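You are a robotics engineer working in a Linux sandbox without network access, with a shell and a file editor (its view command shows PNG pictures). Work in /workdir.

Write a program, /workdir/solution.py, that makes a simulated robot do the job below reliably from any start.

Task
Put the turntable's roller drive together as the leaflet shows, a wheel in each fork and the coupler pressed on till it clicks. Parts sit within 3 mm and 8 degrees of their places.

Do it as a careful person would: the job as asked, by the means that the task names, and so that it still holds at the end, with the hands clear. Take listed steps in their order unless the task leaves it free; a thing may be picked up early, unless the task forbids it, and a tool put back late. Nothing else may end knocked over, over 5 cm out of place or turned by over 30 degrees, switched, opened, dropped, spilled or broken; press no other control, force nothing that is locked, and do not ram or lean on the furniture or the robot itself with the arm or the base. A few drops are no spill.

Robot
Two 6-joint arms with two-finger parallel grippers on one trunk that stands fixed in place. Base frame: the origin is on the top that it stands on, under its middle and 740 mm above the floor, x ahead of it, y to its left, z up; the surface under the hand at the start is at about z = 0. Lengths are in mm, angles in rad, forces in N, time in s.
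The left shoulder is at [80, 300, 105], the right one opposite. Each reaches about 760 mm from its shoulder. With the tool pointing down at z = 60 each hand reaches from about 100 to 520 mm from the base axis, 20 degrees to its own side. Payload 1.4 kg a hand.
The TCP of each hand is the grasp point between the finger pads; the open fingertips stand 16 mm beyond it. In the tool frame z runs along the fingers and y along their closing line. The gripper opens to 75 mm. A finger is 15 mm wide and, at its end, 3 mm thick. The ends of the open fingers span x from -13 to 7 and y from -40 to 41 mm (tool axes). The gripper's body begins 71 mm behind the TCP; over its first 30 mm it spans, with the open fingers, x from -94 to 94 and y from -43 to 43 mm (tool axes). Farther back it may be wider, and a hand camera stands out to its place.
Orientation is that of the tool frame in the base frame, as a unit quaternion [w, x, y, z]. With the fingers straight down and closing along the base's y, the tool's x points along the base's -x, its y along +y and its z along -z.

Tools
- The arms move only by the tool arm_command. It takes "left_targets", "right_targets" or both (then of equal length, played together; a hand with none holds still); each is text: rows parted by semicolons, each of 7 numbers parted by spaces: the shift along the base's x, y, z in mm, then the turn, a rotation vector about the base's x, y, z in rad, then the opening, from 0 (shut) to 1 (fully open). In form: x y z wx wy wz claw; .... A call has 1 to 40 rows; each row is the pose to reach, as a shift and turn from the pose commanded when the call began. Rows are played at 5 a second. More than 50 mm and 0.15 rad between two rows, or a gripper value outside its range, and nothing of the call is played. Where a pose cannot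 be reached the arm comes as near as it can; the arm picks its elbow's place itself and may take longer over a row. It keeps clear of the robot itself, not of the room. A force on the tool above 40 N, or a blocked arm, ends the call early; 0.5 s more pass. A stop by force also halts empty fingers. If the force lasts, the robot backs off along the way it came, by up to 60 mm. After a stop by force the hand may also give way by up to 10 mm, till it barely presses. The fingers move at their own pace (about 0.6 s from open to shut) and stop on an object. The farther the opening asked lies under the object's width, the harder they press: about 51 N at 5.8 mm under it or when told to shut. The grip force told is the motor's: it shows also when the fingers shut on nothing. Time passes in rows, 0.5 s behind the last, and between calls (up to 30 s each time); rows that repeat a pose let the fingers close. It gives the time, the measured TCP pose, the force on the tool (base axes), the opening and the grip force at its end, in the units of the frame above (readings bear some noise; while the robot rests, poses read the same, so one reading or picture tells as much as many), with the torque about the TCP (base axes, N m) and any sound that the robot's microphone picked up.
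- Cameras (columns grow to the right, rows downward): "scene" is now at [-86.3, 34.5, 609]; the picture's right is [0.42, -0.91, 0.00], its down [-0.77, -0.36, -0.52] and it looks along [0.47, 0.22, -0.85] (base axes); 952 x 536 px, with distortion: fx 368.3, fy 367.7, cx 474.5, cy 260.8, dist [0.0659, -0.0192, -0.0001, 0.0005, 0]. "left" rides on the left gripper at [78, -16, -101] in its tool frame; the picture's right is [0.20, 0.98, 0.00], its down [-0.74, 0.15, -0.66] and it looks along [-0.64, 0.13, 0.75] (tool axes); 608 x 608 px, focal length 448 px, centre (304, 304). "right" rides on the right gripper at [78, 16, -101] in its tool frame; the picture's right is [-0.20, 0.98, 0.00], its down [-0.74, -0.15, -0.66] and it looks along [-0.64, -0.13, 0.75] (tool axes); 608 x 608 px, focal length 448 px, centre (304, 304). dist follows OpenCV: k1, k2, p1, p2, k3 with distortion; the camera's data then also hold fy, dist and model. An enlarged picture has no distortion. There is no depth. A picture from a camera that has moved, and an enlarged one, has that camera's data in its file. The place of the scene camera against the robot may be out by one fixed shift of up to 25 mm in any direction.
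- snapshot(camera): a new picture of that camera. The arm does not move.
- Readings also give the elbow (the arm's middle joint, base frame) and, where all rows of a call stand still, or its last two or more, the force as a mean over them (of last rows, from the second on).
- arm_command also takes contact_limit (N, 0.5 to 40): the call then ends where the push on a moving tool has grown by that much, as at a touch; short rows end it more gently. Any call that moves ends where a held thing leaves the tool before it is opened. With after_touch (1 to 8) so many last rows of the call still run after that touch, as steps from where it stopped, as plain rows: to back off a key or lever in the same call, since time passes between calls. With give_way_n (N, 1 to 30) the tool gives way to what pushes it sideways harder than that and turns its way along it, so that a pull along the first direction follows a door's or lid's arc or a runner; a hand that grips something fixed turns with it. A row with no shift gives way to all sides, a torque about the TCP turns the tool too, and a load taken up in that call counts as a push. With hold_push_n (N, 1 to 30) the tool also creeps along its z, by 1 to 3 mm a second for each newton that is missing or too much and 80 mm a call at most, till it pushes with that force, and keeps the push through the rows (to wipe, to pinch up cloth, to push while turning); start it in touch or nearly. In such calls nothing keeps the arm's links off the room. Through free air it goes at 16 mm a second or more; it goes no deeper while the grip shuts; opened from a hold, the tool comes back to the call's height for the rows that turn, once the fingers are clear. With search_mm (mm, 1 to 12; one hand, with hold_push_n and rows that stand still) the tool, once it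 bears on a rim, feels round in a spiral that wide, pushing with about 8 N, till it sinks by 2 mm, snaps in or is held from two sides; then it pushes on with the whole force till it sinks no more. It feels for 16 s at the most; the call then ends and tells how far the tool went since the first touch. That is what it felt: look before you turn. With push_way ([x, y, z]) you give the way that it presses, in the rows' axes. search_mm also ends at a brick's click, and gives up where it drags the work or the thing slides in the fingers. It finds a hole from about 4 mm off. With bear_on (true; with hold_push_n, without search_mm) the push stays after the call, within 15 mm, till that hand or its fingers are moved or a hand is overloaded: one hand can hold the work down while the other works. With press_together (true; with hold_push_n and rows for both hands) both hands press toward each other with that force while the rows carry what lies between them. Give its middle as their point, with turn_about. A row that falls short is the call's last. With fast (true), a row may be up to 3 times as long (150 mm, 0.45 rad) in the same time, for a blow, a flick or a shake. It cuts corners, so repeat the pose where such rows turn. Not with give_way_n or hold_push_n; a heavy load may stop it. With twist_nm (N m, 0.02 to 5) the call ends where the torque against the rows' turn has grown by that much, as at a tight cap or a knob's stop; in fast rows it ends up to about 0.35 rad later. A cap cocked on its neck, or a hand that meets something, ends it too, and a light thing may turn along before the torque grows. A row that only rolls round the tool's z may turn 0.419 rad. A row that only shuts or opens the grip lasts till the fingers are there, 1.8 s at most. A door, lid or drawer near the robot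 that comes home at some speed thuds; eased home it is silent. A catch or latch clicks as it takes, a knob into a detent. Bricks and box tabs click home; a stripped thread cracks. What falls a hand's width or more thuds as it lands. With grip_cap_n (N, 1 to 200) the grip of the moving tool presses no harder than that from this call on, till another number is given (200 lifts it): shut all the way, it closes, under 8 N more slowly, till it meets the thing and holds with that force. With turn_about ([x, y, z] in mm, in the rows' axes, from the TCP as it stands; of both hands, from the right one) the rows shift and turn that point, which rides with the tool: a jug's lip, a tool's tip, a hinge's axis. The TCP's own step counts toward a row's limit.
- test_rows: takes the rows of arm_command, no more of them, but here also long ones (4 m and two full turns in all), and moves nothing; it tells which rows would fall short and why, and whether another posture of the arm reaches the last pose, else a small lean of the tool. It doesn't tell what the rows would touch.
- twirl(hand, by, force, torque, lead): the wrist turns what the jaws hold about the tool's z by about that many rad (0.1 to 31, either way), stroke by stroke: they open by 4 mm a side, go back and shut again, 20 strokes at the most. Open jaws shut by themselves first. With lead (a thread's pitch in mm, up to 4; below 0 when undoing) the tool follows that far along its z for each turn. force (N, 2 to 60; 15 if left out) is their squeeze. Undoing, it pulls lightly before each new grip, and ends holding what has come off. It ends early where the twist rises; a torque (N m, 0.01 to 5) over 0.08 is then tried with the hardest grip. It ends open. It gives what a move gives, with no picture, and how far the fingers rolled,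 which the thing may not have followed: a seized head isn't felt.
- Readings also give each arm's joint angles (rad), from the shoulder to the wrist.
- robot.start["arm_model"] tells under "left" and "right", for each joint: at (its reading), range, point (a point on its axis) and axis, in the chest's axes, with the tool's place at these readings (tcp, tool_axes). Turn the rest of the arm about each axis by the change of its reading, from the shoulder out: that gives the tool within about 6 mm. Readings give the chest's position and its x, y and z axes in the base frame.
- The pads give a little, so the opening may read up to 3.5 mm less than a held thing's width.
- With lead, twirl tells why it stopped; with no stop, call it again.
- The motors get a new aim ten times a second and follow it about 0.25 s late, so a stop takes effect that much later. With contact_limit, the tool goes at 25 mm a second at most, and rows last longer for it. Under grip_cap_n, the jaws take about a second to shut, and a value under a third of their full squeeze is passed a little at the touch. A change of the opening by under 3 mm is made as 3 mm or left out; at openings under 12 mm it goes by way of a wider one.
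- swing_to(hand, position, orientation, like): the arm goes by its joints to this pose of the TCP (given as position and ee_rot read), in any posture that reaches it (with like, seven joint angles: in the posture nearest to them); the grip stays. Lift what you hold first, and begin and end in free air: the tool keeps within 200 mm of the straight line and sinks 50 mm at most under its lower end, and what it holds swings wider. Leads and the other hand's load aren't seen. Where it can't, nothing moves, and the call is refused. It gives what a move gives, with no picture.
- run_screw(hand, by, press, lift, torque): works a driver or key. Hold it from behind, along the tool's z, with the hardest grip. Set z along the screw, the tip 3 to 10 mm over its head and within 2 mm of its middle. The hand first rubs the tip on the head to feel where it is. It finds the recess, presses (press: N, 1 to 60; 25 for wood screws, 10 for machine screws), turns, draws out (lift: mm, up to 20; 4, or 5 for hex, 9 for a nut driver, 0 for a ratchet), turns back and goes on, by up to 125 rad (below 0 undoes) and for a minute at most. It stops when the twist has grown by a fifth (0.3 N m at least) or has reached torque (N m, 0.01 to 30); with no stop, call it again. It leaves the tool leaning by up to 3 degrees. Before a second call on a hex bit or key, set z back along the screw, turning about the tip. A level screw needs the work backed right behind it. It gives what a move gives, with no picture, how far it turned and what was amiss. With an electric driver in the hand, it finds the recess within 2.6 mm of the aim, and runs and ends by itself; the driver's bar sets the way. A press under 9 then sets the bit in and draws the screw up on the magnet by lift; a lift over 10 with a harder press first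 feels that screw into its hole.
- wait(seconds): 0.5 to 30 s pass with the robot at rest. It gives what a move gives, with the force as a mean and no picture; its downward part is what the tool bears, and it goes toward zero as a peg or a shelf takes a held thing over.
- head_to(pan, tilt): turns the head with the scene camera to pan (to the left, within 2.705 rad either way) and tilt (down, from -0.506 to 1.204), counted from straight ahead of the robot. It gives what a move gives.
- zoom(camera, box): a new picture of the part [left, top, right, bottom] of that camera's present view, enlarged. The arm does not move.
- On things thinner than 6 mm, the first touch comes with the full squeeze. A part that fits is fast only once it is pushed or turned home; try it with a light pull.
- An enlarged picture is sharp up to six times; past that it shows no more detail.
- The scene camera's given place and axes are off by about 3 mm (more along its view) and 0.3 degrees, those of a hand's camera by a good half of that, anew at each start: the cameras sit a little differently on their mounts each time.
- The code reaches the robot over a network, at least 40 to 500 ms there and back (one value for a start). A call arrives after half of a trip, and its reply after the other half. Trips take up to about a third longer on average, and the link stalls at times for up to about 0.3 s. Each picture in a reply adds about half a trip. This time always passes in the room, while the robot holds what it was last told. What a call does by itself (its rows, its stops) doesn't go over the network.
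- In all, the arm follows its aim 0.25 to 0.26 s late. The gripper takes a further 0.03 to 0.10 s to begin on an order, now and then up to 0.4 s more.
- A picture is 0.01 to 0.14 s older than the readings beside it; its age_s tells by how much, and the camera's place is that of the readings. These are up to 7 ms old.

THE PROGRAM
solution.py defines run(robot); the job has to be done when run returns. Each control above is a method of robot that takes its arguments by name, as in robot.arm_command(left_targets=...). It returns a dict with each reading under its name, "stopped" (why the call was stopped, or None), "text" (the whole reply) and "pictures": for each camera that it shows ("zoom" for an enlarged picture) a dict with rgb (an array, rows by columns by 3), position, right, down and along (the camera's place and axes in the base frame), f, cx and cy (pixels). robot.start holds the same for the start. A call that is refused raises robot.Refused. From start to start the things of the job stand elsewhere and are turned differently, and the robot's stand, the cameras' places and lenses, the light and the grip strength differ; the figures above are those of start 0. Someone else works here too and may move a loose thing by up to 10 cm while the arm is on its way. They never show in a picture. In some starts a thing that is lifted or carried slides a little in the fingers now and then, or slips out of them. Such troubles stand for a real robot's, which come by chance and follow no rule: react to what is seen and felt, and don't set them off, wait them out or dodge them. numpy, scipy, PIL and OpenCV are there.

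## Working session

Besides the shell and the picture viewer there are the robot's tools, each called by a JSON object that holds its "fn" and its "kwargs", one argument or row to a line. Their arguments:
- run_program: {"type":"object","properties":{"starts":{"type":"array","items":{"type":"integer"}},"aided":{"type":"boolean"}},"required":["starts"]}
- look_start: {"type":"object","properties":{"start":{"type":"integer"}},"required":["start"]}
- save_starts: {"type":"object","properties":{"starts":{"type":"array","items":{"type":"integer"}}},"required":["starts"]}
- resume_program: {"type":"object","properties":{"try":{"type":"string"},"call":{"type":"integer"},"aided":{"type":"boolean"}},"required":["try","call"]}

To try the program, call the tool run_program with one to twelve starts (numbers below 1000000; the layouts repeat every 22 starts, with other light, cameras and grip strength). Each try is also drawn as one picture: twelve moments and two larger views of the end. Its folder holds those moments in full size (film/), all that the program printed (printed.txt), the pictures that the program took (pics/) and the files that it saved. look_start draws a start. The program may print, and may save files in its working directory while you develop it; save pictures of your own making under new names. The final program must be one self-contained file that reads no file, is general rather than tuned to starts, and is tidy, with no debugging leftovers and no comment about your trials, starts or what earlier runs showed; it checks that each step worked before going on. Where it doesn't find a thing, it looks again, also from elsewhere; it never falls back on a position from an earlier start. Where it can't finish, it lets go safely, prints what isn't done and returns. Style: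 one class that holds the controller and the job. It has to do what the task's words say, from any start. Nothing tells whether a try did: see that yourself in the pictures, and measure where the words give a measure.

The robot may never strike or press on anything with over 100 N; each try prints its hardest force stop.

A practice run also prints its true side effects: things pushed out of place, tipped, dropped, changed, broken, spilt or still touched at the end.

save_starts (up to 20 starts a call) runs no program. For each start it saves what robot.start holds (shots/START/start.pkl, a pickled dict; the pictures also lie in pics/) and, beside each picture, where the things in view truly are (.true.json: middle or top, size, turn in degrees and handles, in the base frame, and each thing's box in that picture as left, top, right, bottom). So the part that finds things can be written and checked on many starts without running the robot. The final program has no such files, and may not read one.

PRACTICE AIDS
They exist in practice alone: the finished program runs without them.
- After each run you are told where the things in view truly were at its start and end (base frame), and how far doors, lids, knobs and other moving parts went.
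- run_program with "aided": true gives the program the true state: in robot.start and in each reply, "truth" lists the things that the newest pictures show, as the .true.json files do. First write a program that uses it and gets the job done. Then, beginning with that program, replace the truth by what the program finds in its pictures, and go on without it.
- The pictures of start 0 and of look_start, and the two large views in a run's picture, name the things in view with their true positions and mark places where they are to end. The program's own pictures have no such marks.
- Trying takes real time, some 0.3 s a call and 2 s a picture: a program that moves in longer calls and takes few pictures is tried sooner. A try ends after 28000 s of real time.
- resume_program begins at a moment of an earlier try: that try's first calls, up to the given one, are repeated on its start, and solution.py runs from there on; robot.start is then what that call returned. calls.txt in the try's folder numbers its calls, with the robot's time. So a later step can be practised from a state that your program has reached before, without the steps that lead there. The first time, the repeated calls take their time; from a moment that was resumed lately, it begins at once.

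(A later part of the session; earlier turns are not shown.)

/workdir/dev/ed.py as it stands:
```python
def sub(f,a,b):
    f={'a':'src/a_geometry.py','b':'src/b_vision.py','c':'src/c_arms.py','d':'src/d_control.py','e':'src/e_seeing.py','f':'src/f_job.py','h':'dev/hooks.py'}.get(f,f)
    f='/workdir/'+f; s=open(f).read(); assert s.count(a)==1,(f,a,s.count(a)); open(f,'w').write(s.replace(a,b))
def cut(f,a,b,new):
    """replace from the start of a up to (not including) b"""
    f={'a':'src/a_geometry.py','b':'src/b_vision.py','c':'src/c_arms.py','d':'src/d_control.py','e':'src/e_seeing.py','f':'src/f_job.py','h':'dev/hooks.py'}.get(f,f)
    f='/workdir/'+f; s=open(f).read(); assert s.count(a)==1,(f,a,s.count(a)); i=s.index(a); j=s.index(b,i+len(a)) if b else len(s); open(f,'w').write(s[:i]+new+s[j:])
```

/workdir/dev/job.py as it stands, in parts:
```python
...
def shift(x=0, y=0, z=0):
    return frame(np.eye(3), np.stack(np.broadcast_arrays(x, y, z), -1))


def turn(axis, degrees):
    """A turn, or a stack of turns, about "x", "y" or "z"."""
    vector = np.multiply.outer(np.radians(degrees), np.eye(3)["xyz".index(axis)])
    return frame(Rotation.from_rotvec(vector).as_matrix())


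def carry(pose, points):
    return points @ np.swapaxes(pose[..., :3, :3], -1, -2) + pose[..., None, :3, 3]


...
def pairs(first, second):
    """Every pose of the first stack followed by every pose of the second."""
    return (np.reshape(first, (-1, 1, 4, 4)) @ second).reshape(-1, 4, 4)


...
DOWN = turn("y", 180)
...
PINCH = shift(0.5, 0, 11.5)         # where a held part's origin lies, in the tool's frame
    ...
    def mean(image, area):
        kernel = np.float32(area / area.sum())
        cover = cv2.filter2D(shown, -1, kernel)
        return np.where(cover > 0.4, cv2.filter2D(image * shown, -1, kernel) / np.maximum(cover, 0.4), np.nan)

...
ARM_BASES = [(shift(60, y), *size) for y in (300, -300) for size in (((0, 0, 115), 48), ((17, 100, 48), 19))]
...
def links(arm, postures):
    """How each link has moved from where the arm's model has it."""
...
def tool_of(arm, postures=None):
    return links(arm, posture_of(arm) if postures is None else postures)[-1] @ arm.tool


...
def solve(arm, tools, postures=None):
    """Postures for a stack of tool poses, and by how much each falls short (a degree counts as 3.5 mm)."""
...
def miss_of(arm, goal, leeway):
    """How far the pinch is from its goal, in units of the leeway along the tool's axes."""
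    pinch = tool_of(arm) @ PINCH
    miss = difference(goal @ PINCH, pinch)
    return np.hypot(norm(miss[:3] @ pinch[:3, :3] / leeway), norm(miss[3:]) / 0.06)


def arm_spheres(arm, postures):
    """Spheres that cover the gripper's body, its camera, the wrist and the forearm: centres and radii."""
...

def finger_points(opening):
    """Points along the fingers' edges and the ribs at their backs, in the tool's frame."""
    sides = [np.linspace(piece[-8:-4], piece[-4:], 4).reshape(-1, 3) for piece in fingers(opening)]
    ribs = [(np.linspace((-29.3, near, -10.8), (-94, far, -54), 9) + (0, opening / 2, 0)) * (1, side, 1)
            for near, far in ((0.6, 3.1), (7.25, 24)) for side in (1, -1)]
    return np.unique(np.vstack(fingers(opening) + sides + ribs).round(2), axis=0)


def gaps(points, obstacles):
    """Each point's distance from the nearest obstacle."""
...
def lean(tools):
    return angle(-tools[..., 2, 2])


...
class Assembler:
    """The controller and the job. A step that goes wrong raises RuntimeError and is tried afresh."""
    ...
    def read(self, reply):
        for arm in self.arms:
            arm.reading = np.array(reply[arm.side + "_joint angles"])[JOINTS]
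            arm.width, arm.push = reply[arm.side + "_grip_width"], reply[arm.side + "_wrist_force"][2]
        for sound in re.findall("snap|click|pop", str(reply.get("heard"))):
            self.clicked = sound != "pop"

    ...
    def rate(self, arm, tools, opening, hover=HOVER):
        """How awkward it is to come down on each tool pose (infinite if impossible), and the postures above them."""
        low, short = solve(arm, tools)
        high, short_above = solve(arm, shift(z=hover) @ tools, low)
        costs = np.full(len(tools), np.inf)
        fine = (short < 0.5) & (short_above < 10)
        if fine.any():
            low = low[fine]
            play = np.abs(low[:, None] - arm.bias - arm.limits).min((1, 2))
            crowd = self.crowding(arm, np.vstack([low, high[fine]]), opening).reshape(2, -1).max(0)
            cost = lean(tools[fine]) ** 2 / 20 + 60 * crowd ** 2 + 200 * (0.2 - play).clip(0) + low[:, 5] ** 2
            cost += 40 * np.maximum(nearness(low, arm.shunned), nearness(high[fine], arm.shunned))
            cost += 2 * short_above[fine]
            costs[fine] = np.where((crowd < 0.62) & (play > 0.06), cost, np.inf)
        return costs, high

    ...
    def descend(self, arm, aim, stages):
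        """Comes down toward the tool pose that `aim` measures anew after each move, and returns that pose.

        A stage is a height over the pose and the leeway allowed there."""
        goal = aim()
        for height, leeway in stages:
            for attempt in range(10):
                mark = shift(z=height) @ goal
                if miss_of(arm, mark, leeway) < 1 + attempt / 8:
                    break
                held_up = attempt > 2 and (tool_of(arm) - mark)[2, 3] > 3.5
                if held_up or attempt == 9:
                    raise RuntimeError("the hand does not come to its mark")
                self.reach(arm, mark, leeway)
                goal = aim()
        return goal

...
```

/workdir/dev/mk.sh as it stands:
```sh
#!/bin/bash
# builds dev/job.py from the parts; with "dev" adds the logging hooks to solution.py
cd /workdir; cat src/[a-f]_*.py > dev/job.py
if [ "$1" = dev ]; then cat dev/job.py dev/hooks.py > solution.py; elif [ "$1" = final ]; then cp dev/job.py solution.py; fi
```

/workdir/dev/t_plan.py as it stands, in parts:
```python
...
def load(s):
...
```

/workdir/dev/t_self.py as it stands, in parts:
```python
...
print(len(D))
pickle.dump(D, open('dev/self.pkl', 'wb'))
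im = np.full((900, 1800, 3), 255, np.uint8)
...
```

View /workdir/dev/a.png

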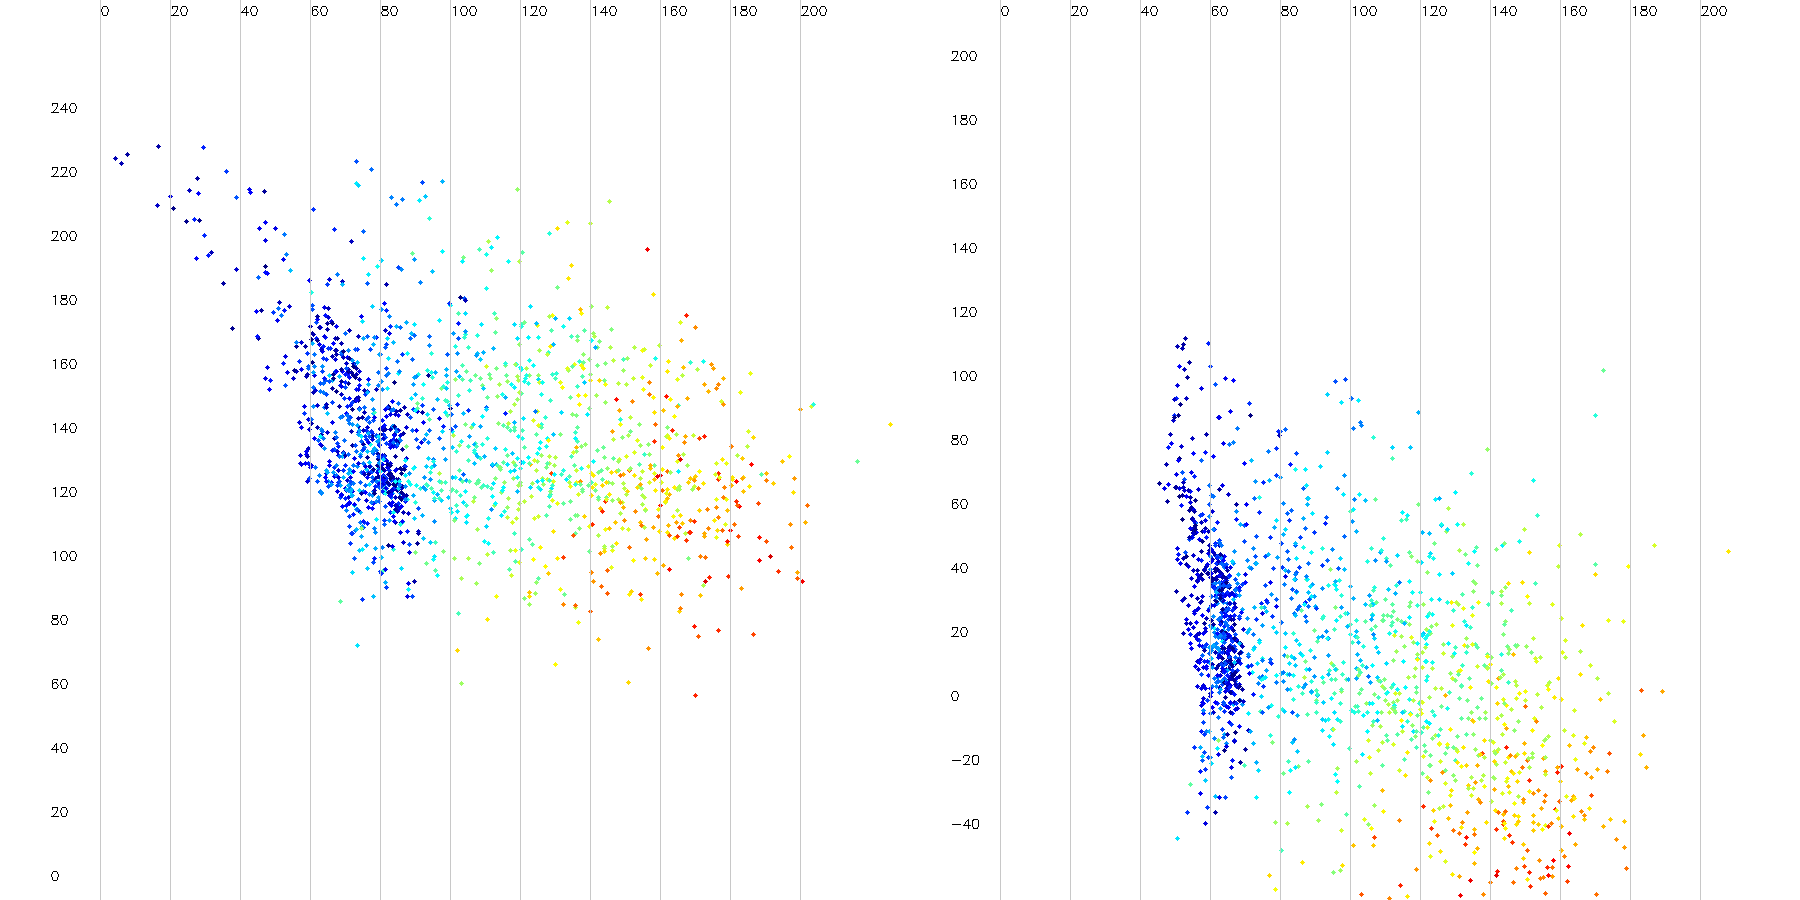

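```bash
cd /workdir && . dev/env && cat > dev/t_self2.py <<'E'
import pickle, re, collections, numpy as np, cv2
from job import *
np.set_printoptions(precision=1, suppress=True, linewidth=200)
D = pickle.load(open('dev/self.pkl', 'rb'))
rows = []
for arm, a, b in D:
    q = (a + b)[None] / 2; fr = links(arm, q)
    c, r = arm_spheres(arm, q); c = c[0, :11]; r = r[:11]
    S, E = carry(fr[1][0], arm.points[1:3])
    t = np.clip((c - S) @ (E - S) / norm(E - S) ** 2, 0, 1)
    g = norm(c - S - t[:, None] * (E - S), axis=1) - r
    tips = carry(tool_of(arm, q[0]), finger_points(35))
    col = [ARM_BASES[0], ARM_BASES[2]]
    pl = [ARM_BASES[1], ARM_BASES[3]]
    rows.append((g.min(), g.argmin(), t[g.argmin()] * 264, (gaps(c, ARM_BASES) - r).min(), gaps(tips, col).min(), gaps(tips, pl).min(), q[0, 5], q[0, 2], tips[:, 2].min(), norm((tool_of(arm, q[0]) @ PINCH)[:2, 3] - arm.points[0, :2])))
R = np.array(rows)
R = R[R[:, 8] > -2]
for i in range(11):
    m = R[:, 1] == i
    if m.sum(): print(i, m.sum(), 'gap', np.percentile(R[m, 0], [0, 5, 25, 50, 75, 95, 100]), 'along', np.percentile(R[m, 2], [5, 50, 95]), 'base', np.percentile(R[m, 3], [5, 50, 95]), 'tips col', np.percentile(R[m, 4], [5, 50, 95]), 'plate', np.percentile(R[m, 5], [5, 50, 95]), 'r', np.percentile(R[m, 9], [0, 5, 50, 95]))
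im = np.full((900, 1800, 3), 255, np.uint8)
for row in R:
    col = (255, 0, 0) if row[1] == 9 else (0, 0, 255) if row[1] < 6 else (0, 160, 0)
    cv2.circle(im, (int(50 + 8 * row[0]), int(850 - 10 * min(row[4], row[5]))), 2, col, -1)
    cv2.circle(im, (int(950 + 8 * row[0]), int(850 - 6 * row[2])), 2, col, -1)
for x in range(0, 101, 10):
    for x0 in (50, 950): cv2.line(im, (x0 + 8 * x, 0), (x0 + 8 * x, 900), (200, 200, 200)); cv2.putText(im, str(x), (x0 + 8 * x, 15), 0, .45, 0)
    cv2.putText(im, str(x), (10, 850 - 10 * x), 0, .45, 0); cv2.putText(im, str(x), (910, 850 - 6 * x), 0, .45, 0)
cv2.imwrite('dev/a.png', im)
E
python dev/t_self2.py
```

```text
0 3 gap [42.2 43.6 49.5 56.7 58.3 59.5 59.8] along [0. 0. 0.] base [14.  25.6 28.5] tips col [24.6 28.9 40.6] plate [0.  0.  3.6] r [112.6 116.  147.4 155.3]
1 2 gap [42.3 42.3 42.3 42.3 42.3 42.4 42.4] along [0. 0. 0.] base [10.6 11.4 12.2] tips col [22.5 22.8 23. ] plate [ 1.  10.5 19.9] r [143.1 143.1 143.1 143.1]
2 60 gap [ 34.3  36.7  40.5  47.9  57.7  72.5 134.4] along [ 0.   0.  12.9] base [ 6.1 19.2 44. ] tips col [11.4 16.1 43.5] plate [ 0.  13.4 50.1] r [ 77.7  90.5 119.1 143.1]
3 61 gap [36.3 37.9 41.6 48.  58.4 77.9 85.5] along [ 0.   0.  20.2] base [ 9.5 19.7 43. ] tips col [11.  16.  47.3] plate [ 0.  22.4 46.9] r [ 77.7  90.8 112.6 138.7]
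4 409 gap [ 33.4  39.8  45.8  51.8  60.3  76.6 104.6] along [ 0.   0.  18.7] base [ 7.7 22.4 47.4] tips col [ 7.3 15.4 43. ] plate [ 0.  15.5 42.6] r [ 60.3  77.7 103.8 134.4]
5 376 gap [ 32.9  38.8  46.5  52.2  60.8  79.6 105.7] along [ 0.   0.  29.9] base [ 9.6 22.6 50.9] tips col [ 6.5 15.3 41.9] plate [ 0.  18.3 46.3] r [ 51.5  77.7 103.8 130. ]
8 28 gap [33.3 34.5 38.  41.2 43.5 64.8 81.9] along [0.  1.7 6.9] base [-3.1  5.7 22. ] tips col [10.4 14.6 43.1] plate [ 0.  19.6 36.4] r [ 69.   72.   95.1 141.5]
9 710 gap [ 26.5  33.3  40.3  44.5  47.6  63.8 151.2] along [ 0.  29.3 83.9] base [ 4. 21. 59.] tips col [11.1 53.8 99.5] plate [ 0.  35.7 94.9] r [ 51.5  73.3 121.3 169.2]
```

View /workdir/dev/a.png

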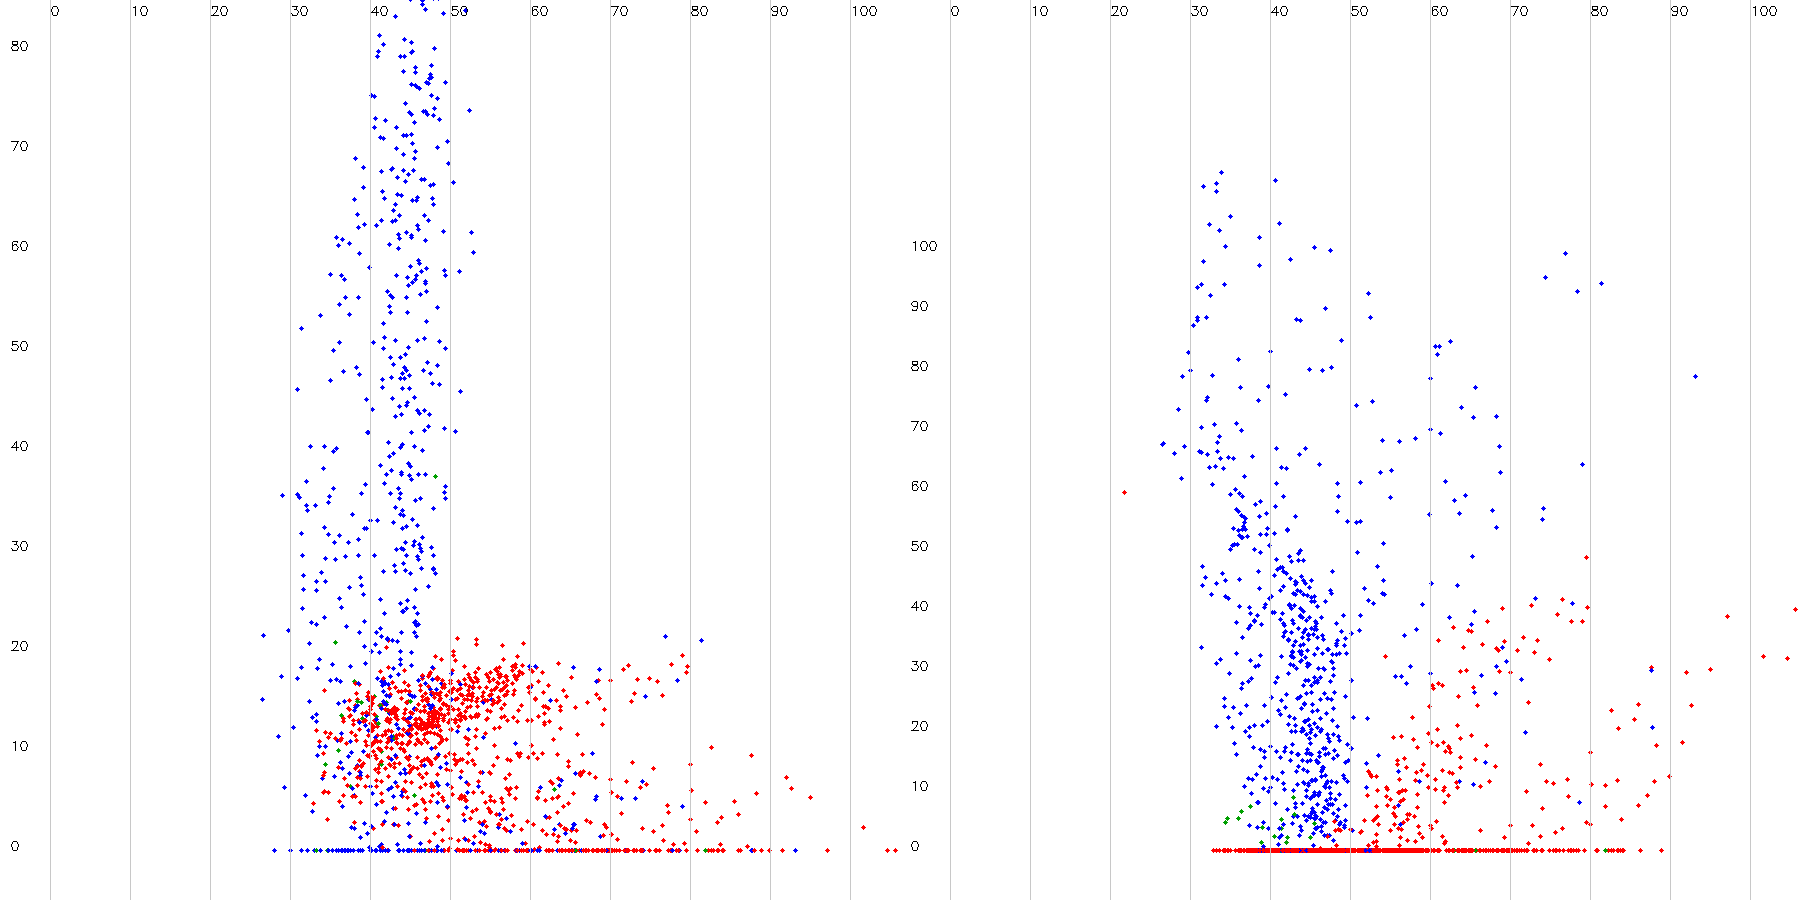

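```bash
cd /workdir && . dev/env && python - <<'E'
from ed import *
sub('c', '''def finger_points(opening):''', '''def camera_room(arm, postures):
    """How far the robot reckons the hand's camera to be from the upper arm. It refuses less than about 68 mm."""
    frames = links(arm, postures - arm.bias)
    camera = (inv(frames[1]) @ frames[-1] @ arm.tool @ arm.eye)[..., :3, 3]
    upper_arm = arm.points[1] + np.outer(np.linspace(0, 0.15, 4), arm.points[2] - arm.points[1])
    return norm(camera[..., None, :] - upper_arm, axis=-1).min(-1)


def finger_points(opening):''')
sub('d', '''            cost += 2 * short_above[fine]
''', '''            cost += 2 * short_above[fine] + (80 - camera_room(arm, low)).clip(0) ** 2 / 5
''')
sub('f', '''            for attempt in range(10):
                mark = shift(z=height) @ goal
                if miss_of(arm, mark, leeway) < 1 + attempt / 8:
                    break
                held_up = attempt > 2 and (tool_of(arm) - mark)[2, 3] > 3.5
                if held_up or attempt == 9:
''', '''            too_high = 0
            for attempt in range(10):
                mark = shift(z=height) @ goal
                if miss_of(arm, mark, leeway) < 1 + attempt / 8:
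                    break
                too_high += (tool_of(arm) - mark)[2, 3] > 3.5
                if too_high > 4 or attempt == 9:
''')
E
dev/mk.sh dev; cat > dev/t_self3.py <<'E'
import pickle, numpy as np
from job import *
np.set_printoptions(precision=1, suppress=True, linewidth=200)
D = pickle.load(open('dev/self.pkl', 'rb'))
d = np.array([camera_room(arm, ((a + b) / 2)[None])[0] for arm, a, b in D]); roll = np.array([abs(a[5]) for _, a, b in D])
print(np.histogram(d, np.arange(50, 100, 2)))
left = next(a for a, _, _ in D if a.side == 'left'); right = next(a for a, _, _ in D if a.side == 'right')
print('L1', camera_room(left, np.array([[-0.97, -0.05, 2.35, 1.11, 1.56, -0.01], [-0.85, -0.01, 2.39, 1.05, 1.72, 0.14], [-0.68, -0.09, 2.44, 1.05, 1.86, 0.33], [-1.24, 0.02, 2.32, 1.18, 1.32, -0.36]])))
E
python dev/t_self3.py; grep "NOT ALLOWED" runs/050_start6602/log.txt; python dev/t_cmp.py
```

```text
(array([  5,  15,  19,  60,  58,  75, 134, 127,  77,  48,  31,  20,  23,  24,  17,  20,  21,  36,  26,  25,  25,  24,  23,  19]), array([50, 52, 54, 56, 58, 60, 62, 64, 66, 68, 70, 72, 74, 76, 78, 80, 82, 84, 86, 88, 90, 92, 94, 96, 98]))
L1 [59.4 60.6 59.5 59.3]
[209 306s]    NOT ALLOWED 30 36 [ 0.38 -0.29  2.37  1.07  1.57 -0.37]
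[250 365s]    NOT ALLOWED 31 36 [ 0.35 -0.32  2.4   1.07  1.57 -0.4 ]
[292 429s]    NOT ALLOWED 29 36 [ 0.28 -0.47  2.42  1.06  1.5  -0.45]
[371 556s]    NOT ALLOWED 28 36 [-1.34 -0.09  2.34  1.15  1.58 -0.12]
[372 556s]    NOT ALLOWED 28 36 [-1.19 -0.13  2.36  1.14  1.62 -0.31]
[373 556s]    NOT ALLOWED 28 36 [-1.26 -0.11  2.35  1.15  1.58 -0.2 ]
[378 565s]    NOT ALLOWED 29 36 [-1.07 -0.08  2.38  1.08  1.67 -0.36]
[383 572s]    NOT ALLOWED 32 36 [-1.34 -0.07  2.42  1.    1.59  0.05]
[384 572s]    NOT ALLOWED 29 36 [-1.05 -0.12  2.4   1.06  1.69 -0.34]
0 [ 0.  1.  1.  3.  1.  0. 16.  1.] [ 0.  1.  1.  3.  1.  0. 17.  2.]
1 [ 0.  1.  1.  3.  2.  0.  0. 86.] [  0.   1.   1.   3.   2.   0.   0. 147.]
2 [ 0.  1.  0.  3.  0.  2.  0. 15.] [ 0.  1.  8.  3.  0.  2.  0. 38.]
3 [ 0.  1.  1.  3. 44. 52.  1.  0.] same
4 [ 0.  1.  2.  3. 18.  0.  0. 70.] [ 0.  1.  2.  3. 37.  0.  0. 70.]
5 [ 0.  1.  2.  3. 71.  3.  0.  0.] same
6 [ 0.  1.  2.  3. 19.  2.  0.] same
7 [ 0.  1.  2.  3.  1. 19.  0.  0.] same
8 [ 0.  1.  1.  3.  1. 12.  1.  4.] [ 0.  1.  1.  3.  1. 12.  1.  5.]
9 [ 0.  1.  2.  3.  4.  8. 33.  0.] [ 0.  1.  2.  3. 14.  8. 33.  0.]
10 [  0.   0.   1.   3. 101.   0.   5. 197.] same
11 [0. 1. 2. 3. 9. 0. 1. 0.] same
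12 [0. 1. 2. 3. 2. 0. 1. 0.] same
13 [0. 1. 1. 3. 2. 0. 0. 0.] same
14 [ 0.  1.  2.  3.  1.  0. 34. 49.] [ 0.  1.  2.  3.  1.  3. 36. 49.]
15 [0. 2. 1. 3. 0. 0. 4. 0.] same
16 [0. 1. 2. 3. 0. 1. 3. 2.] same
17 [ 1.  0.  2.  3. 21. 48. 70. 23.] same
18 [  0.   2.   1.   3.   2. 114.   0.   1.] [  0.   2.   1.   3.   2. 152.   0.   6.]
19 [ 0.  0.  1.  3.  1. 27.  2.  1.] same
20 [0. 1. 2. 3. 2. 0. 2. 0.] same
21 [ 0.  2.  1.  3.  1. 46.  1.  0.] [ 0.  2.  1.  3.  1. 52.  1.  0.]
```

```bash
cd /workdir && . dev/env && cat > dev/t_self4.py <<'E'
import pickle, numpy as np, glob, re
from job import *
np.set_printoptions(precision=1, suppress=True, linewidth=200)
D = pickle.load(open('dev/self.pkl', 'rb'))
arms = {s: next(a for a, _, _ in D if a.side == s) for s in ('left', 'right')}
num = lambda t: np.array(re.findall(r'-?\d+\.?\d*', t), float)
for f in sorted(glob.glob('runs/0[345]*/log.txt')):
    L = open(f).read().split('\n'); side = None; bias = np.zeros(6); what = ''; seen = []
    for l in L:
        if 'bias' in l: bias = np.radians(num(l.split('bias')[1].split('plinth')[0]))
        m = re.search(r'\] (pick|look_at) (left|right)', l)
        if m: side = m[2]
        m = re.search(r'\] (pick|insert|inspect|set_down|look_at)', l)
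        if m: what = m[1]
        if 'NOT ALLOWED' in l and what == 'insert':
            v = num(l.split('NOT ALLOWED')[1]); arms[side].bias = bias
            seen.append('%d/%d %.0f' % (v[0], v[1], camera_room(arms[side], v[None, 2:])[0]))
    if seen: print(f[5:-8], int(f[5:-8].split('start')[1]) % 22, seen)
E
python dev/t_self4.py
```

```text
033_start132 0 ['24/36 117', '18/36 95', '18/36 112', '24/36 131']
039_start2200 0 ['19/36 143', '18/36 103', '24/36 121', '18/36 117', '24/36 131']
043_start4402 2 ['24/36 168', '14/36 219', '17/36 177', '17/36 188', '24/36 182', '14/36 233', '17/36 149', '14/36 185', '17/36 163', '14/36 196', '14/36 149', '17/36 116', '17/36 136', '14/36 168', '17/36 93', '14/36 127', '24/36 153', '24/36 169', '17/36 119', '14/36 150', '14/36 179', '31/36 65']
050_start6602 2 ['30/36 67', '31/36 65', '29/36 64']
```

```bash
cd /workdir && . dev/env && python - <<'E'
from ed import *
sub('d', '(80 - camera_room(arm, low))', '(84 - camera_room(arm, low))')
E
dev/mk.sh dev; cat > dev/t_near.py <<'E'
import sys, pickle, json, glob, numpy as np
from multiprocessing import Pool
from job import *
d = pickle.load(open('shots/1/start.pkl', 'rb'))
job = Assembler(Record(start=d)); job.plinth = shift(323, 360, 34) @ turn('z', 10); job.leaflet = shift(589, 344) @ shift(-96)
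for a in job.arms: a.reading = solve(a, shift(*a.points[0, :2]) @ turn('z', [15 * a.outward]) @ shift(170, 0, 125) @ DOWN)[0][0]
arm = job.arms[0]
def ok(pose, tw):
    holds = pairs(pairs(turn('x', np.arange(0, 360, 10)), turn('z', tw)), turn("y", np.arange(-180, 180, 7.5)))
    tools = pose @ holds @ DOWN @ inv(PINCH)
    tools = tools[(lean(tools) < 48) & (np.abs(tools[:, 2, 1]) < 0.37)]
    tips = carry(tools, finger_points(34))[..., 2].min(1)
    lift = (2.5 - tips).clip(0); tools = shift(z=lift[lift < 5]) @ tools[lift < 5]
    c, high = job.rate(arm, tools, 35)
    f = np.isfinite(c)
    if not f.any(): return 0
    low = solve(arm, tools[f], high[f])[0]
    g = gaps(carry(tools[f], finger_points(35)), ARM_BASES[:1]).min(1)
    return int(((camera_room(arm, low) > 66) & (g > 15)).any())
def one(r):
    out = []
    for b in (-50, -25, 0, 25, 50):
        for y in range(0, 180, 20):
            pose = shift(60, 300) @ turn('z', b) @ shift(r, 0, 11) @ turn('z', y)
            a = ok(pose, np.arange(-45, 46, 15)); out.append((a, a or ok(pose, [90])))
    return r, np.mean(out, 0).round(2)
if __name__ == '__main__':
    with Pool(4) as p:
        for x in p.imap(one, (60, 70, 80, 90, 100, 110, 120, 130)): print(x)
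E
python dev/t_near.py
```

```text
(60, array([0., 0.]))
(70, array([0., 0.]))
(80, array([0.62, 0.62]))
(90, array([1., 1.]))
(100, array([1., 1.]))
(110, array([1., 1.]))
(120, array([1., 1.]))
(130, array([1., 1.]))
```

{"fn": "run_program", "kwargs": {
  "starts": [6602,6624,4402,2202,2201,7701,155,6621,6620,6600,6604,6617],
  "aided": true
}}

```text
start 6602: the program ran to its end; ended at 683 s after 475 calls; force stops 1, the hardest at 40 N; side effects: none; picture: runs/052_start6602/film.png
truly, at the start (base frame, mm): turntable plinth middle [265.0, -218.0, 30.0], turned 73.0 degrees; roller guide middle [221.0, 85.0, 8.0], turned -140.0 degrees; turntable wheel middle [362.0, -496.0, 11.0], turned -20.0 degrees; turntable wheel middle [317.0, -509.0, 11.0], turned 63.0 degrees; turntable wheel middle [94.0, -538.0, 11.0], turned 124.0 degrees; drive coupler middle [95.0, -428.0, 9.0], turned -171.0 degrees; wheel rest middle [232.0, -485.0, 4.0], turned -90.0 degrees; leaflet middle [575.0, -94.0, 133.0], turned -81.0 degrees
truly, at the end (base frame, mm): turntable plinth middle [265.0, -218.0, 30.0], turned 73.0 degrees; roller guide middle [253.0, -229.0, 42.0], turned 134.0 degrees; turntable wheel middle [208.0, -273.0, 45.0], turned 43.0 degrees; turntable wheel middle [246.0, -140.0, 45.0], turned 104.0 degrees; turntable wheel middle [342.0, -240.0, 45.0], turned 164.0 degrees; drive coupler middle [265.0, -218.0, 60.0], turned -108.0 degrees; wheel rest middle [232.0, -485.0, 4.0], turned -90.0 degrees
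Trying again, as the right arm has no clear posture for its next step.
Trying again, as the right arm has no clear posture for its next step.
Trying again, as the right arm has no clear posture for its next step.
Trying again, as something is in the way of the right hand.
Trying again, as the right arm was stopped: stopped in row 1 (right hand): the force on the tool passed its limit at 40 N (the readings are from after the stop); the commanded pose is now the measured one.

start 6624: the program ran to its end; ended at 409 s after 284 calls; force stops 0; side effects: none; picture: runs/052_start6624/film.png
truly, at the start (base frame, mm): turntable plinth middle [265.0, -218.0, 30.0], turned 73.0 degrees; roller guide middle [221.0, 85.0, 8.0], turned -140.0 degrees; turntable wheel middle [362.0, -496.0, 11.0], turned -20.0 degrees; turntable wheel middle [317.0, -509.0, 11.0], turned 63.0 degrees; turntable wheel middle [94.0, -538.0, 11.0], turned 124.0 degrees; drive coupler middle [95.0, -428.0, 9.0], turned -171.0 degrees; wheel rest middle [232.0, -485.0, 4.0], turned -90.0 degrees; leaflet middle [575.0, -94.0, 133.0], turned -81.0 degrees
truly, at the end (base frame, mm): turntable plinth middle [265.0, -218.0, 30.0], turned 73.0 degrees; roller guide middle [253.0, -229.0, 42.0], turned 133.0 degrees; turntable wheel middle [248.0, -140.0, 45.0], turned 103.0 degrees; turntable wheel middle [206.0, -273.0, 45.0], turned 43.0 degrees; turntable wheel middle [341.0, -241.0, 45.0], turned 163.0 degrees; drive coupler middle [265.0, -218.0, 60.0], turned -108.0 degrees; wheel rest middle [232.0, -485.0, 4.0], turned -90.0 degrees
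Trying again, as something is in the way of the right hand.

start 4402: the program ran to its end; ended at 380 s after 324 calls; force stops 0; side effects: none; picture: runs/052_start4402/film.png
truly, at the start (base frame, mm): turntable plinth middle [265.0, -218.0, 30.0], turned 73.0 degrees; roller guide middle [221.0, 85.0, 8.0], turned -140.0 degrees; turntable wheel middle [362.0, -496.0, 11.0], turned -20.0 degrees; turntable wheel middle [317.0, -509.0, 11.0], turned 63.0 degrees; turntable wheel middle [94.0, -538.0, 11.0], turned 124.0 degrees; wheel rest middle [232.0, -485.0, 4.0], turned -90.0 degrees; leaflet middle [575.0, -94.0, 133.0], turned -81.0 degrees
truly, at the end (base frame, mm): turntable plinth middle [296.0, -267.0, 30.0], turned 73.0 degrees; roller guide middle [284.0, -278.0, 42.0], turned 133.0 degrees; turntable wheel middle [238.0, -322.0, 45.0], turned 44.0 degrees; turntable wheel middle [277.0, -189.0, 45.0], turned 103.0 degrees; turntable wheel middle [372.0, -290.0, 45.0], turned 163.0 degrees; drive coupler middle [296.0, -267.0, 60.0], turned -108.0 degrees; wheel rest middle [232.0, -485.0, 4.0], turned -90.0 degrees
Trying again, as the plinth has been moved.

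start 2202: the program ran to its end; ended at 443 s after 354 calls; force stops 0; side effects: none; picture: runs/052_start2202/film.png
truly, at the start (base frame, mm): turntable plinth middle [265.0, -218.0, 30.0], turned 73.0 degrees; roller guide middle [221.0, 85.0, 8.0], turned -140.0 degrees; turntable wheel middle [362.0, -496.0, 11.0], turned -20.0 degrees; turntable wheel middle [317.0, -509.0, 11.0], turned 63.0 degrees; turntable wheel middle [94.0, -538.0, 11.0], turned 124.0 degrees; drive coupler middle [95.0, -428.0, 9.0], turned -171.0 degrees; wheel rest middle [232.0, -485.0, 4.0], turned -90.0 degrees; leaflet middle [575.0, -94.0, 133.0], turned -81.0 degrees
truly, at the end (base frame, mm): turntable plinth middle [265.0, -218.0, 30.0], turned 73.0 degrees; roller guide middle [253.0, -229.0, 42.0], turned 134.0 degrees; turntable wheel middle [208.0, -273.0, 45.0], turned 44.0 degrees; turntable wheel middle [246.0, -140.0, 45.0], turned 104.0 degrees; turntable wheel middle [342.0, -240.0, 45.0], turned 164.0 degrees; drive coupler middle [265.0, -218.0, 60.0], turned -109.0 degrees; wheel rest middle [232.0, -485.0, 4.0], turned -90.0 degrees
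Trying again, as the right arm has no clear posture for its next step.

start 2201: the program ran to its end; ended at 466 s after 390 calls; force stops 0; side effects: none; picture: runs/052_start2201/film.png
truly, at the start (base frame, mm): turntable plinth middle [323.0, 360.0, 30.0], turned -80.0 degrees; roller guide middle [353.0, 619.0, 8.0], turned 25.0 degrees; turntable wheel middle [308.0, 21.0, 11.0], turned 44.0 degrees; turntable wheel middle [206.0, 163.0, 11.0], turned -41.0 degrees; drive coupler middle [394.0, 78.0, 9.0], turned 179.0 degrees; wheel rest middle [232.0, 15.0, 4.0], turned -90.0 degrees
truly, at the end (base frame, mm): turntable plinth middle [323.0, 360.0, 30.0], turned -80.0 degrees; roller guide middle [313.0, 373.0, 42.0], turned 40.0 degrees; turntable wheel middle [402.0, 375.0, 45.0], turned -170.0 degrees; turntable wheel middle [296.0, 285.0, 45.0], turned -110.0 degrees; turntable wheel middle [271.0, 422.0, 45.0], turned -50.0 degrees; drive coupler middle [323.0, 360.0, 60.0], turned 161.0 degrees; wheel rest middle [232.0, 15.0, 4.0], turned -90.0 degrees; leaflet middle [589.0, 344.0, 133.0], turned -89.0 degrees

start 7701: the program ran to its end; ended at 547 s after 392 calls; force stops 0; side effects: none; picture: runs/052_start7701/film.png
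truly, at the start (base frame, mm): turntable plinth middle [323.0, 360.0, 30.0], turned -80.0 degrees; roller guide middle [353.0, 619.0, 8.0], turned 25.0 degrees; turntable wheel middle [308.0, 21.0, 11.0], turned 44.0 degrees; turntable wheel middle [206.0, 163.0, 11.0], turned -41.0 degrees; drive coupler middle [394.0, 78.0, 9.0], turned 179.0 degrees; wheel rest middle [232.0, 15.0, 4.0], turned -90.0 degrees
truly, at the end (base frame, mm): turntable plinth middle [323.0, 360.0, 30.0], turned -80.0 degrees; roller guide middle [312.0, 373.0, 42.0], turned 40.0 degrees; turntable wheel middle [402.0, 375.0, 45.0], turned -170.0 degrees; turntable wheel middle [296.0, 286.0, 45.0], turned -110.0 degrees; turntable wheel middle [272.0, 422.0, 45.0], turned -50.0 degrees; drive coupler middle [323.0, 360.0, 60.0], turned 160.0 degrees; wheel rest middle [232.0, 15.0, 4.0], turned -90.0 degrees; leaflet middle [589.0, 344.0, 133.0], turned -89.0 degrees

start 155: the program ran to its end; ended at 482 s after 373 calls; force stops 0; side effects: none; picture: runs/052_start155/film.png
truly, at the start (base frame, mm): turntable plinth middle [323.0, 360.0, 30.0], turned -80.0 degrees; roller guide middle [353.0, 619.0, 8.0], turned 25.0 degrees; turntable wheel middle [308.0, 21.0, 11.0], turned 44.0 degrees; turntable wheel middle [206.0, 163.0, 11.0], turned -41.0 degrees; drive coupler middle [394.0, 78.0, 9.0], turned 179.0 degrees; wheel rest middle [232.0, 15.0, 4.0], turned -90.0 degrees
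truly, at the end (base frame, mm): turntable plinth middle [323.0, 360.0, 30.0], turned -80.0 degrees; roller guide middle [339.0, 363.0, 42.0], turned -80.0 degrees; turntable wheel middle [402.0, 375.0, 45.0], turned -170.0 degrees; turntable wheel middle [295.0, 285.0, 45.0], turned -109.0 degrees; turntable wheel middle [271.0, 421.0, 45.0], turned -49.0 degrees; drive coupler middle [323.0, 360.0, 60.0], turned 160.0 degrees; wheel rest middle [232.0, 15.0, 4.0], turned -90.0 degrees; leaflet middle [589.0, 344.0, 133.0], turned -89.0 degrees

start 6621: the program ran to its end; ended at 539 s after 437 calls; force stops 0; side effects: none; picture: runs/052_start6621/film.png
truly, at the start (base frame, mm): turntable plinth middle [289.0, 331.0, 30.0], turned 92.0 degrees; roller guide middle [310.0, 643.0, 8.0], turned 97.0 degrees; turntable wheel middle [163.0, -15.0, 11.0], turned -128.0 degrees; turntable wheel middle [52.0, 158.0, 11.0], turned -38.0 degrees; turntable wheel middle [310.0, 166.0, 11.0], turned -76.0 degrees; drive coupler middle [136.0, 114.0, 9.0], turned 156.0 degrees; leaflet middle [554.0, 338.0, 133.0], turned -97.0 degrees; wheel rest middle [232.0, 15.0, 4.0], turned -90.0 degrees
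truly, at the end (base frame, mm): turntable plinth middle [289.0, 331.0, 30.0], turned 92.0 degrees; roller guide middle [281.0, 316.0, 42.0], turned 153.0 degrees; turntable wheel middle [369.0, 334.0, 45.0], turned 2.0 degrees; turntable wheel middle [245.0, 397.0, 45.0], turned -57.0 degrees; turntable wheel middle [253.0, 260.0, 45.0], turned 64.0 degrees; drive coupler middle [289.0, 331.0, 60.0], turned 153.0 degrees; wheel rest middle [232.0, 15.0, 4.0], turned -90.0 degrees; leaflet middle [554.0, 338.0, 133.0], turned -97.0 degrees
Trying again, as the left arm has no clear posture for its next step.

start 6620: the program ran to its end; ended at 476 s after 306 calls; force stops 0; side effects: none; picture: runs/052_start6620/film.png
truly, at the start (base frame, mm): turntable plinth middle [235.0, 281.0, 30.0], turned -90.0 degrees; roller guide middle [150.0, 552.0, 8.0], turned 133.0 degrees; turntable wheel middle [99.0, -81.0, 11.0], turned -2.0 degrees; turntable wheel middle [150.0, 81.0, 11.0], turned -67.0 degrees; turntable wheel middle [175.0, -147.0, 11.0], turned 16.0 degrees; drive coupler middle [311.0, -29.0, 9.0], turned -119.0 degrees; leaflet middle [514.0, 302.0, 133.0], turned -98.0 degrees; wheel rest middle [232.0, -85.0, 4.0], turned -90.0 degrees
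truly, at the end (base frame, mm): turntable plinth middle [235.0, 281.0, 30.0], turned -90.0 degrees; roller guide middle [227.0, 295.0, 42.0], turned 31.0 degrees; turntable wheel middle [194.0, 350.0, 45.0], turned -60.0 degrees; turntable wheel middle [196.0, 211.0, 45.0], turned -120.0 degrees; turntable wheel middle [315.0, 281.0, 45.0], turned 1.0 degrees; drive coupler middle [235.0, 281.0, 60.0], turned 29.0 degrees; wheel rest middle [232.0, -85.0, 4.0], turned -90.0 degrees; leaflet middle [514.0, 302.0, 133.0], turned -98.0 degrees
Trying again, as the roller guide is no longer where it was seen.

start 6600: the program ran to its end; ended at 343 s after 277 calls; force stops 0; side effects: none; picture: runs/052_start6600/film.png
truly, at the start (base frame, mm): turntable plinth middle [242.0, 268.0, 30.0], turned 91.0 degrees; roller guide middle [229.0, 569.0, 8.0], turned -133.0 degrees; turntable wheel middle [317.0, 15.0, 11.0], turned -171.0 degrees; turntable wheel middle [315.0, 70.0, 11.0], turned 103.0 degrees; turntable wheel middle [104.0, 40.0, 11.0], turned -72.0 degrees; drive coupler middle [-15.0, 126.0, 9.0], turned 73.0 degrees; leaflet middle [514.0, 340.0, 133.0], turned -100.0 degrees; wheel rest middle [182.0, -35.0, 4.0], turned -90.0 degrees
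truly, at the end (base frame, mm): turntable plinth middle [242.0, 268.0, 30.0], turned 91.0 degrees; roller guide middle [259.0, 268.0, 42.0], turned -89.0 degrees; turntable wheel middle [322.0, 269.0, 45.0], turned -179.0 degrees; turntable wheel middle [201.0, 336.0, 45.0], turned 121.0 degrees; turntable wheel middle [204.0, 198.0, 45.0], turned -119.0 degrees; drive coupler middle [242.0, 268.0, 60.0], turned 151.0 degrees; wheel rest middle [182.0, -35.0, 4.0], turned -90.0 degrees; leaflet middle [514.0, 340.0, 133.0], turned -100.0 degrees

start 6604: the program ran to its end; ended at 426 s after 344 calls; force stops 0; side effects: none; picture: runs/052_start6604/film.png
truly, at the start (base frame, mm): turntable plinth middle [295.0, 224.0, 30.0], turned -91.0 degrees; roller guide middle [124.0, 484.0, 8.0], turned 60.0 degrees; turntable wheel middle [103.0, 102.0, 11.0], turned 63.0 degrees; turntable wheel middle [164.0, 70.0, 11.0], turned 124.0 degrees; turntable wheel middle [435.0, 77.0, 11.0], turned -61.0 degrees; drive coupler middle [434.0, -180.0, 9.0], turned 116.0 degrees; leaflet middle [596.0, 154.0, 133.0], turned -89.0 degrees; wheel rest middle [232.0, -85.0, 4.0], turned -90.0 degrees
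truly, at the end (base frame, mm): turntable plinth middle [295.0, 224.0, 30.0], turned -91.0 degrees; roller guide middle [312.0, 224.0, 42.0], turned -91.0 degrees; turntable wheel middle [257.0, 294.0, 45.0], turned 119.0 degrees; turntable wheel middle [255.0, 155.0, 45.0], turned 58.0 degrees; turntable wheel middle [375.0, 224.0, 45.0], turned -1.0 degrees; drive coupler middle [295.0, 224.0, 60.0], turned 149.0 degrees; wheel rest middle [232.0, -85.0, 4.0], turned -90.0 degrees
Trying again, as the coupler is no longer where it was seen.

start 6617: the program ran to its end; ended at 532 s after 355 calls; force stops 0; side effects: none; picture: runs/052_start6617/film.png
truly, at the start (base frame, mm): turntable plinth middle [341.0, 122.0, 30.0], turned 88.0 degrees; roller guide middle [305.0, 420.0, 8.0], turned 79.0 degrees; turntable wheel middle [148.0, -137.0, 11.0], turned 109.0 degrees; turntable wheel middle [342.0, -150.0, 11.0], turned -173.0 degrees; turntable wheel middle [227.0, -321.0, 11.0], turned 21.0 degrees; drive coupler middle [79.0, -43.0, 9.0], turned 95.0 degrees; wheel rest middle [232.0, -185.0, 4.0], turned -90.0 degrees; leaflet middle [595.0, 122.0, 133.0], turned -87.0 degrees
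truly, at the end (base frame, mm): turntable plinth middle [341.0, 122.0, 30.0], turned 88.0 degrees; roller guide middle [358.0, 122.0, 42.0], turned -91.0 degrees; turntable wheel middle [302.0, 192.0, 45.0], turned 120.0 degrees; turntable wheel middle [421.0, 122.0, 45.0], turned 179.0 degrees; turntable wheel middle [301.0, 54.0, 45.0], turned 59.0 degrees; drive coupler middle [341.0, 122.0, 60.0], turned 27.0 degrees; wheel rest middle [232.0, -185.0, 4.0], turned -90.0 degrees
```

```bash
cd /workdir && for s in 6602 6624 2202 6621; do echo "=========== $s"; grep -E "TROUBLE|NOT ALLOWED|visit|bother|pick|insert|set_down|look_at|held" runs/052_start$s/log.txt | cut -c1-150 | awk '/held/{if(h) next; h=1; print; next} {h=0; print}' | awk '/NOT ALLOWED/{n++; if(n<3) print; next} {if(n>2) print "   (" n " not allowed)"; n=0; print}' | grep -B9 -A2 "!! TROUBLE" | head -90; done
```

```text
=========== 6602
[158 225s]    held [ 0.9  -0.02 10.62] [-0.    0.14 -0.16] skew 0.4
[187 259s]    bother left inf
[187 259s]    bother right 23.1
[187 259s] pick right wheel  
[190 272s]    visit right lean 10 q [-0.62  0.53  1.37  1.3   1.41 -0.28]
[194 275s]    visit right lean 10 q [-0.6   0.54  1.34  1.29  1.4  -0.26]
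[204 287s]    held [ 1.18 -0.08 10.81] [ -0.06  -0.   179.91] skew 0.2
[204 287s] insert wheel 2
[205 287s]    NOT ALLOWED 30 36 [ 0.38 -0.28  2.37  1.07  1.58 -0.37]
[205 287s] !! TROUBLE in visit the right arm has no clear posture for its next step
[206 290s] set_down right
[212 299s]    visit right lean 0 q [-0.58  0.36  1.63  1.14  1.57  0.46]
--
[224 319s] TROUBLE NOT SEATED wheel 2 guide h-0.1
[228 319s]    bother left inf
[228 319s]    bother right 22.8
[228 319s] pick right wheel  
[231 329s]    visit right lean 10 q [-0.68  0.29  1.71  1.08  1.4   0.37]
[235 332s]    visit right lean 10 q [-0.66  0.29  1.71  1.07  1.41  0.39]
[243 339s]    held [ 1.15 -0.08 10.18] [  0.58   0.   180.  ] skew 0.4
[243 339s] insert wheel 2
[244 339s]    NOT ALLOWED 31 36 [ 0.37 -0.32  2.4   1.06  1.57 -0.38]
[244 339s] !! TROUBLE in visit the right arm has no clear posture for its next step
[245 342s] set_down right
[251 351s]    visit right lean 0 q [-0.46  0.36  1.66  1.12  1.57 -0.45]
--
[263 368s] TROUBLE NOT SEATED wheel 2 guide h-0.1
[268 368s]    bother left inf
[268 368s]    bother right 38.2
[268 368s] pick right wheel  
[271 382s]    visit right lean 12 q [-0.59  0.32  1.65  1.15  1.36 -0.57]
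[275 385s]    visit right lean 12 q [-0.57  0.33  1.64  1.16  1.36 -0.55]
[285 396s]    held [ 0.26 -0.04  9.94] [0.05 8.09 0.76] skew 8.2
[285 396s] insert wheel 2
[286 396s]    NOT ALLOWED 29 36 [ 0.3  -0.46  2.41  1.07  1.51 -0.45]
[286 396s] !! TROUBLE in visit the right arm has no clear posture for its next step
[287 399s] set_down right
[294 415s]    visit right lean 8 q [-0.58  0.21  1.82  1.1   1.71  1.5 ]
--
[330 469s] insert wheel 2
[332 479s]    visit right lean 9 q [ 0.41 -0.2   2.11  1.37  1.62 -0.34]
[334 479s]    held [ 1.53 -0.05 11.09] [-14.37  -0.02 179.26] skew 9.2
[361 514s]    bother left inf
[361 514s]    bother right 139.6
[361 514s] pick right coupler  
[363 519s]    NOT ALLOWED 32 36 [-1.3   0.09  2.35  1.08  1.58 -0.08]
[365 527s]    visit right lean 28 q [-1.22  0.1   2.15  1.38  1.65 -0.16]
[369 532s]    visit right lean 36 q [-1.3   0.27  2.04  1.46  1.61  0.  ]
[373 536s] !! TROUBLE in descend something is in the way of the right hand
[376 537s]    bother left inf
[376 537s]    bother right 75.3
[376 537s] pick right coupler  
[378 540s]    NOT ALLOWED 30 36 [-1.04 -0.02  2.4   1.02  1.67 -0.33]
[380 545s]    visit right lean 15 q [-1.34 -0.09  2.22  1.27  1.58  0.04]
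[383 545s]    NOT ALLOWED 32 36 [-1.33 -0.07  2.42  1.    1.58  0.06]
[384 545s]    NOT ALLOWED 29 36 [-1.05 -0.12  2.4   1.06  1.71 -0.34]
[386 552s]    visit right lean 19 q [-1.34 -0.02  2.18  1.31  1.58  0.05]
[399 567s]    held [ 0.45 -0.02 12.29] [  26.66   -7.89 -147.5 ] skew 20.6
[399 567s] set_down right
[405 580s]    visit right lean 13 q [-0.58  0.69  1.23  1.45  1.59 -0.06]
[409 585s] !! TROUBLE in grip the right arm was stopped: stopped in row 1 (right hand): the force on the tool passed its limit at 40 N (the readings a
[413 588s]    bother left inf
[413 588s]    bother right 1.8
=========== 6624
[173 244s]    visit right lean 8 q [ 0.43 -0.22  2.13  1.37  1.61 -0.3 ]
[175 244s]    held [ 0.57 -0.11 11.94] [ 0.01 -7.64 -0.16] skew 7.7
[202 278s]    bother left inf
[202 278s]    bother right 85.8
[202 278s] pick right coupler  
[204 284s]    NOT ALLOWED 29 36 [-1.1  -0.11  2.39  1.08  1.63 -0.4 ]
[206 293s]    visit right lean 21 q [-1.29  0.01  2.17  1.33  1.57 -0.09]
[210 300s]    visit right lean 35 q [-1.38  0.26  2.03  1.45  1.55  0.02]
[214 306s]    visit right lean 28 q [-1.33  0.15  2.09  1.4   1.6   0.1 ]
[218 309s] !! TROUBLE in descend something is in the way of the right hand
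[221 311s]    bother left inf
[221 311s]    bother right 67.9
=========== 2202
[167 201s]    held [ 0.09 -0.12 12.77] [-0.    0.13 -0.04] skew 0.2
[192 227s]    bother left inf
[192 227s]    bother right 25.0
[192 227s] pick right wheel  
[195 239s]    visit right lean 10 q [-0.62  0.54  1.36  1.3   1.4  -0.27]
[199 242s]    visit right lean 10 q [-0.61  0.54  1.35  1.29  1.4  -0.25]
[209 252s]    held [ 0.89 -0.14 10.16] [ -0.24  -0.   179.98] skew 0.2
[209 252s] insert wheel 2
[210 252s]    NOT ALLOWED 31 36 [ 0.39 -0.32  2.4   1.08  1.57 -0.35]
[210 252s] !! TROUBLE in visit the right arm has no clear posture for its next step
[211 254s] set_down right
[217 262s]    visit right lean 0 q [-0.59  0.37  1.64  1.13  1.57  0.46]
=========== 6621
[8 11s] look_at left 
[10 16s]    visit left lean 0 q [-0.18 -0.1   1.9   1.35  1.57  0.09]
[31 39s] look_at left 
[31 39s] !! TROUBLE in visit the left arm has no clear posture for its next step
[40 49s] look_at left 
[42 62s]    visit left lean 0 q [-0.99  0.14  1.65  1.34  1.58 -1.25]
--
[104 146s] insert wheel 0
[106 154s]    visit left lean 1 q [-0.07  0.44  1.38  1.34  1.58 -0.07]
[108 154s]    held [ 0.21  0.16 11.32] [   0.82   -0.   -179.84] skew 0.6
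[133 184s]    bother left 47.3
[133 184s]    bother right 143.6
[133 184s] pick left wheel  
[135 189s]    NOT ALLOWED 28 36 [ 1.36 -0.1   2.3   1.16  1.62  0.7 ]
[136 189s]    NOT ALLOWED 28 36 [ 1.18 -0.07  2.32  1.14  1.45  0.5 ]
   (87 not allowed)
[221 189s] !! TROUBLE in visit the left arm has no clear posture for its next step
[228 242s]    bother left 230.5
[228 242s]    bother right 143.6
```

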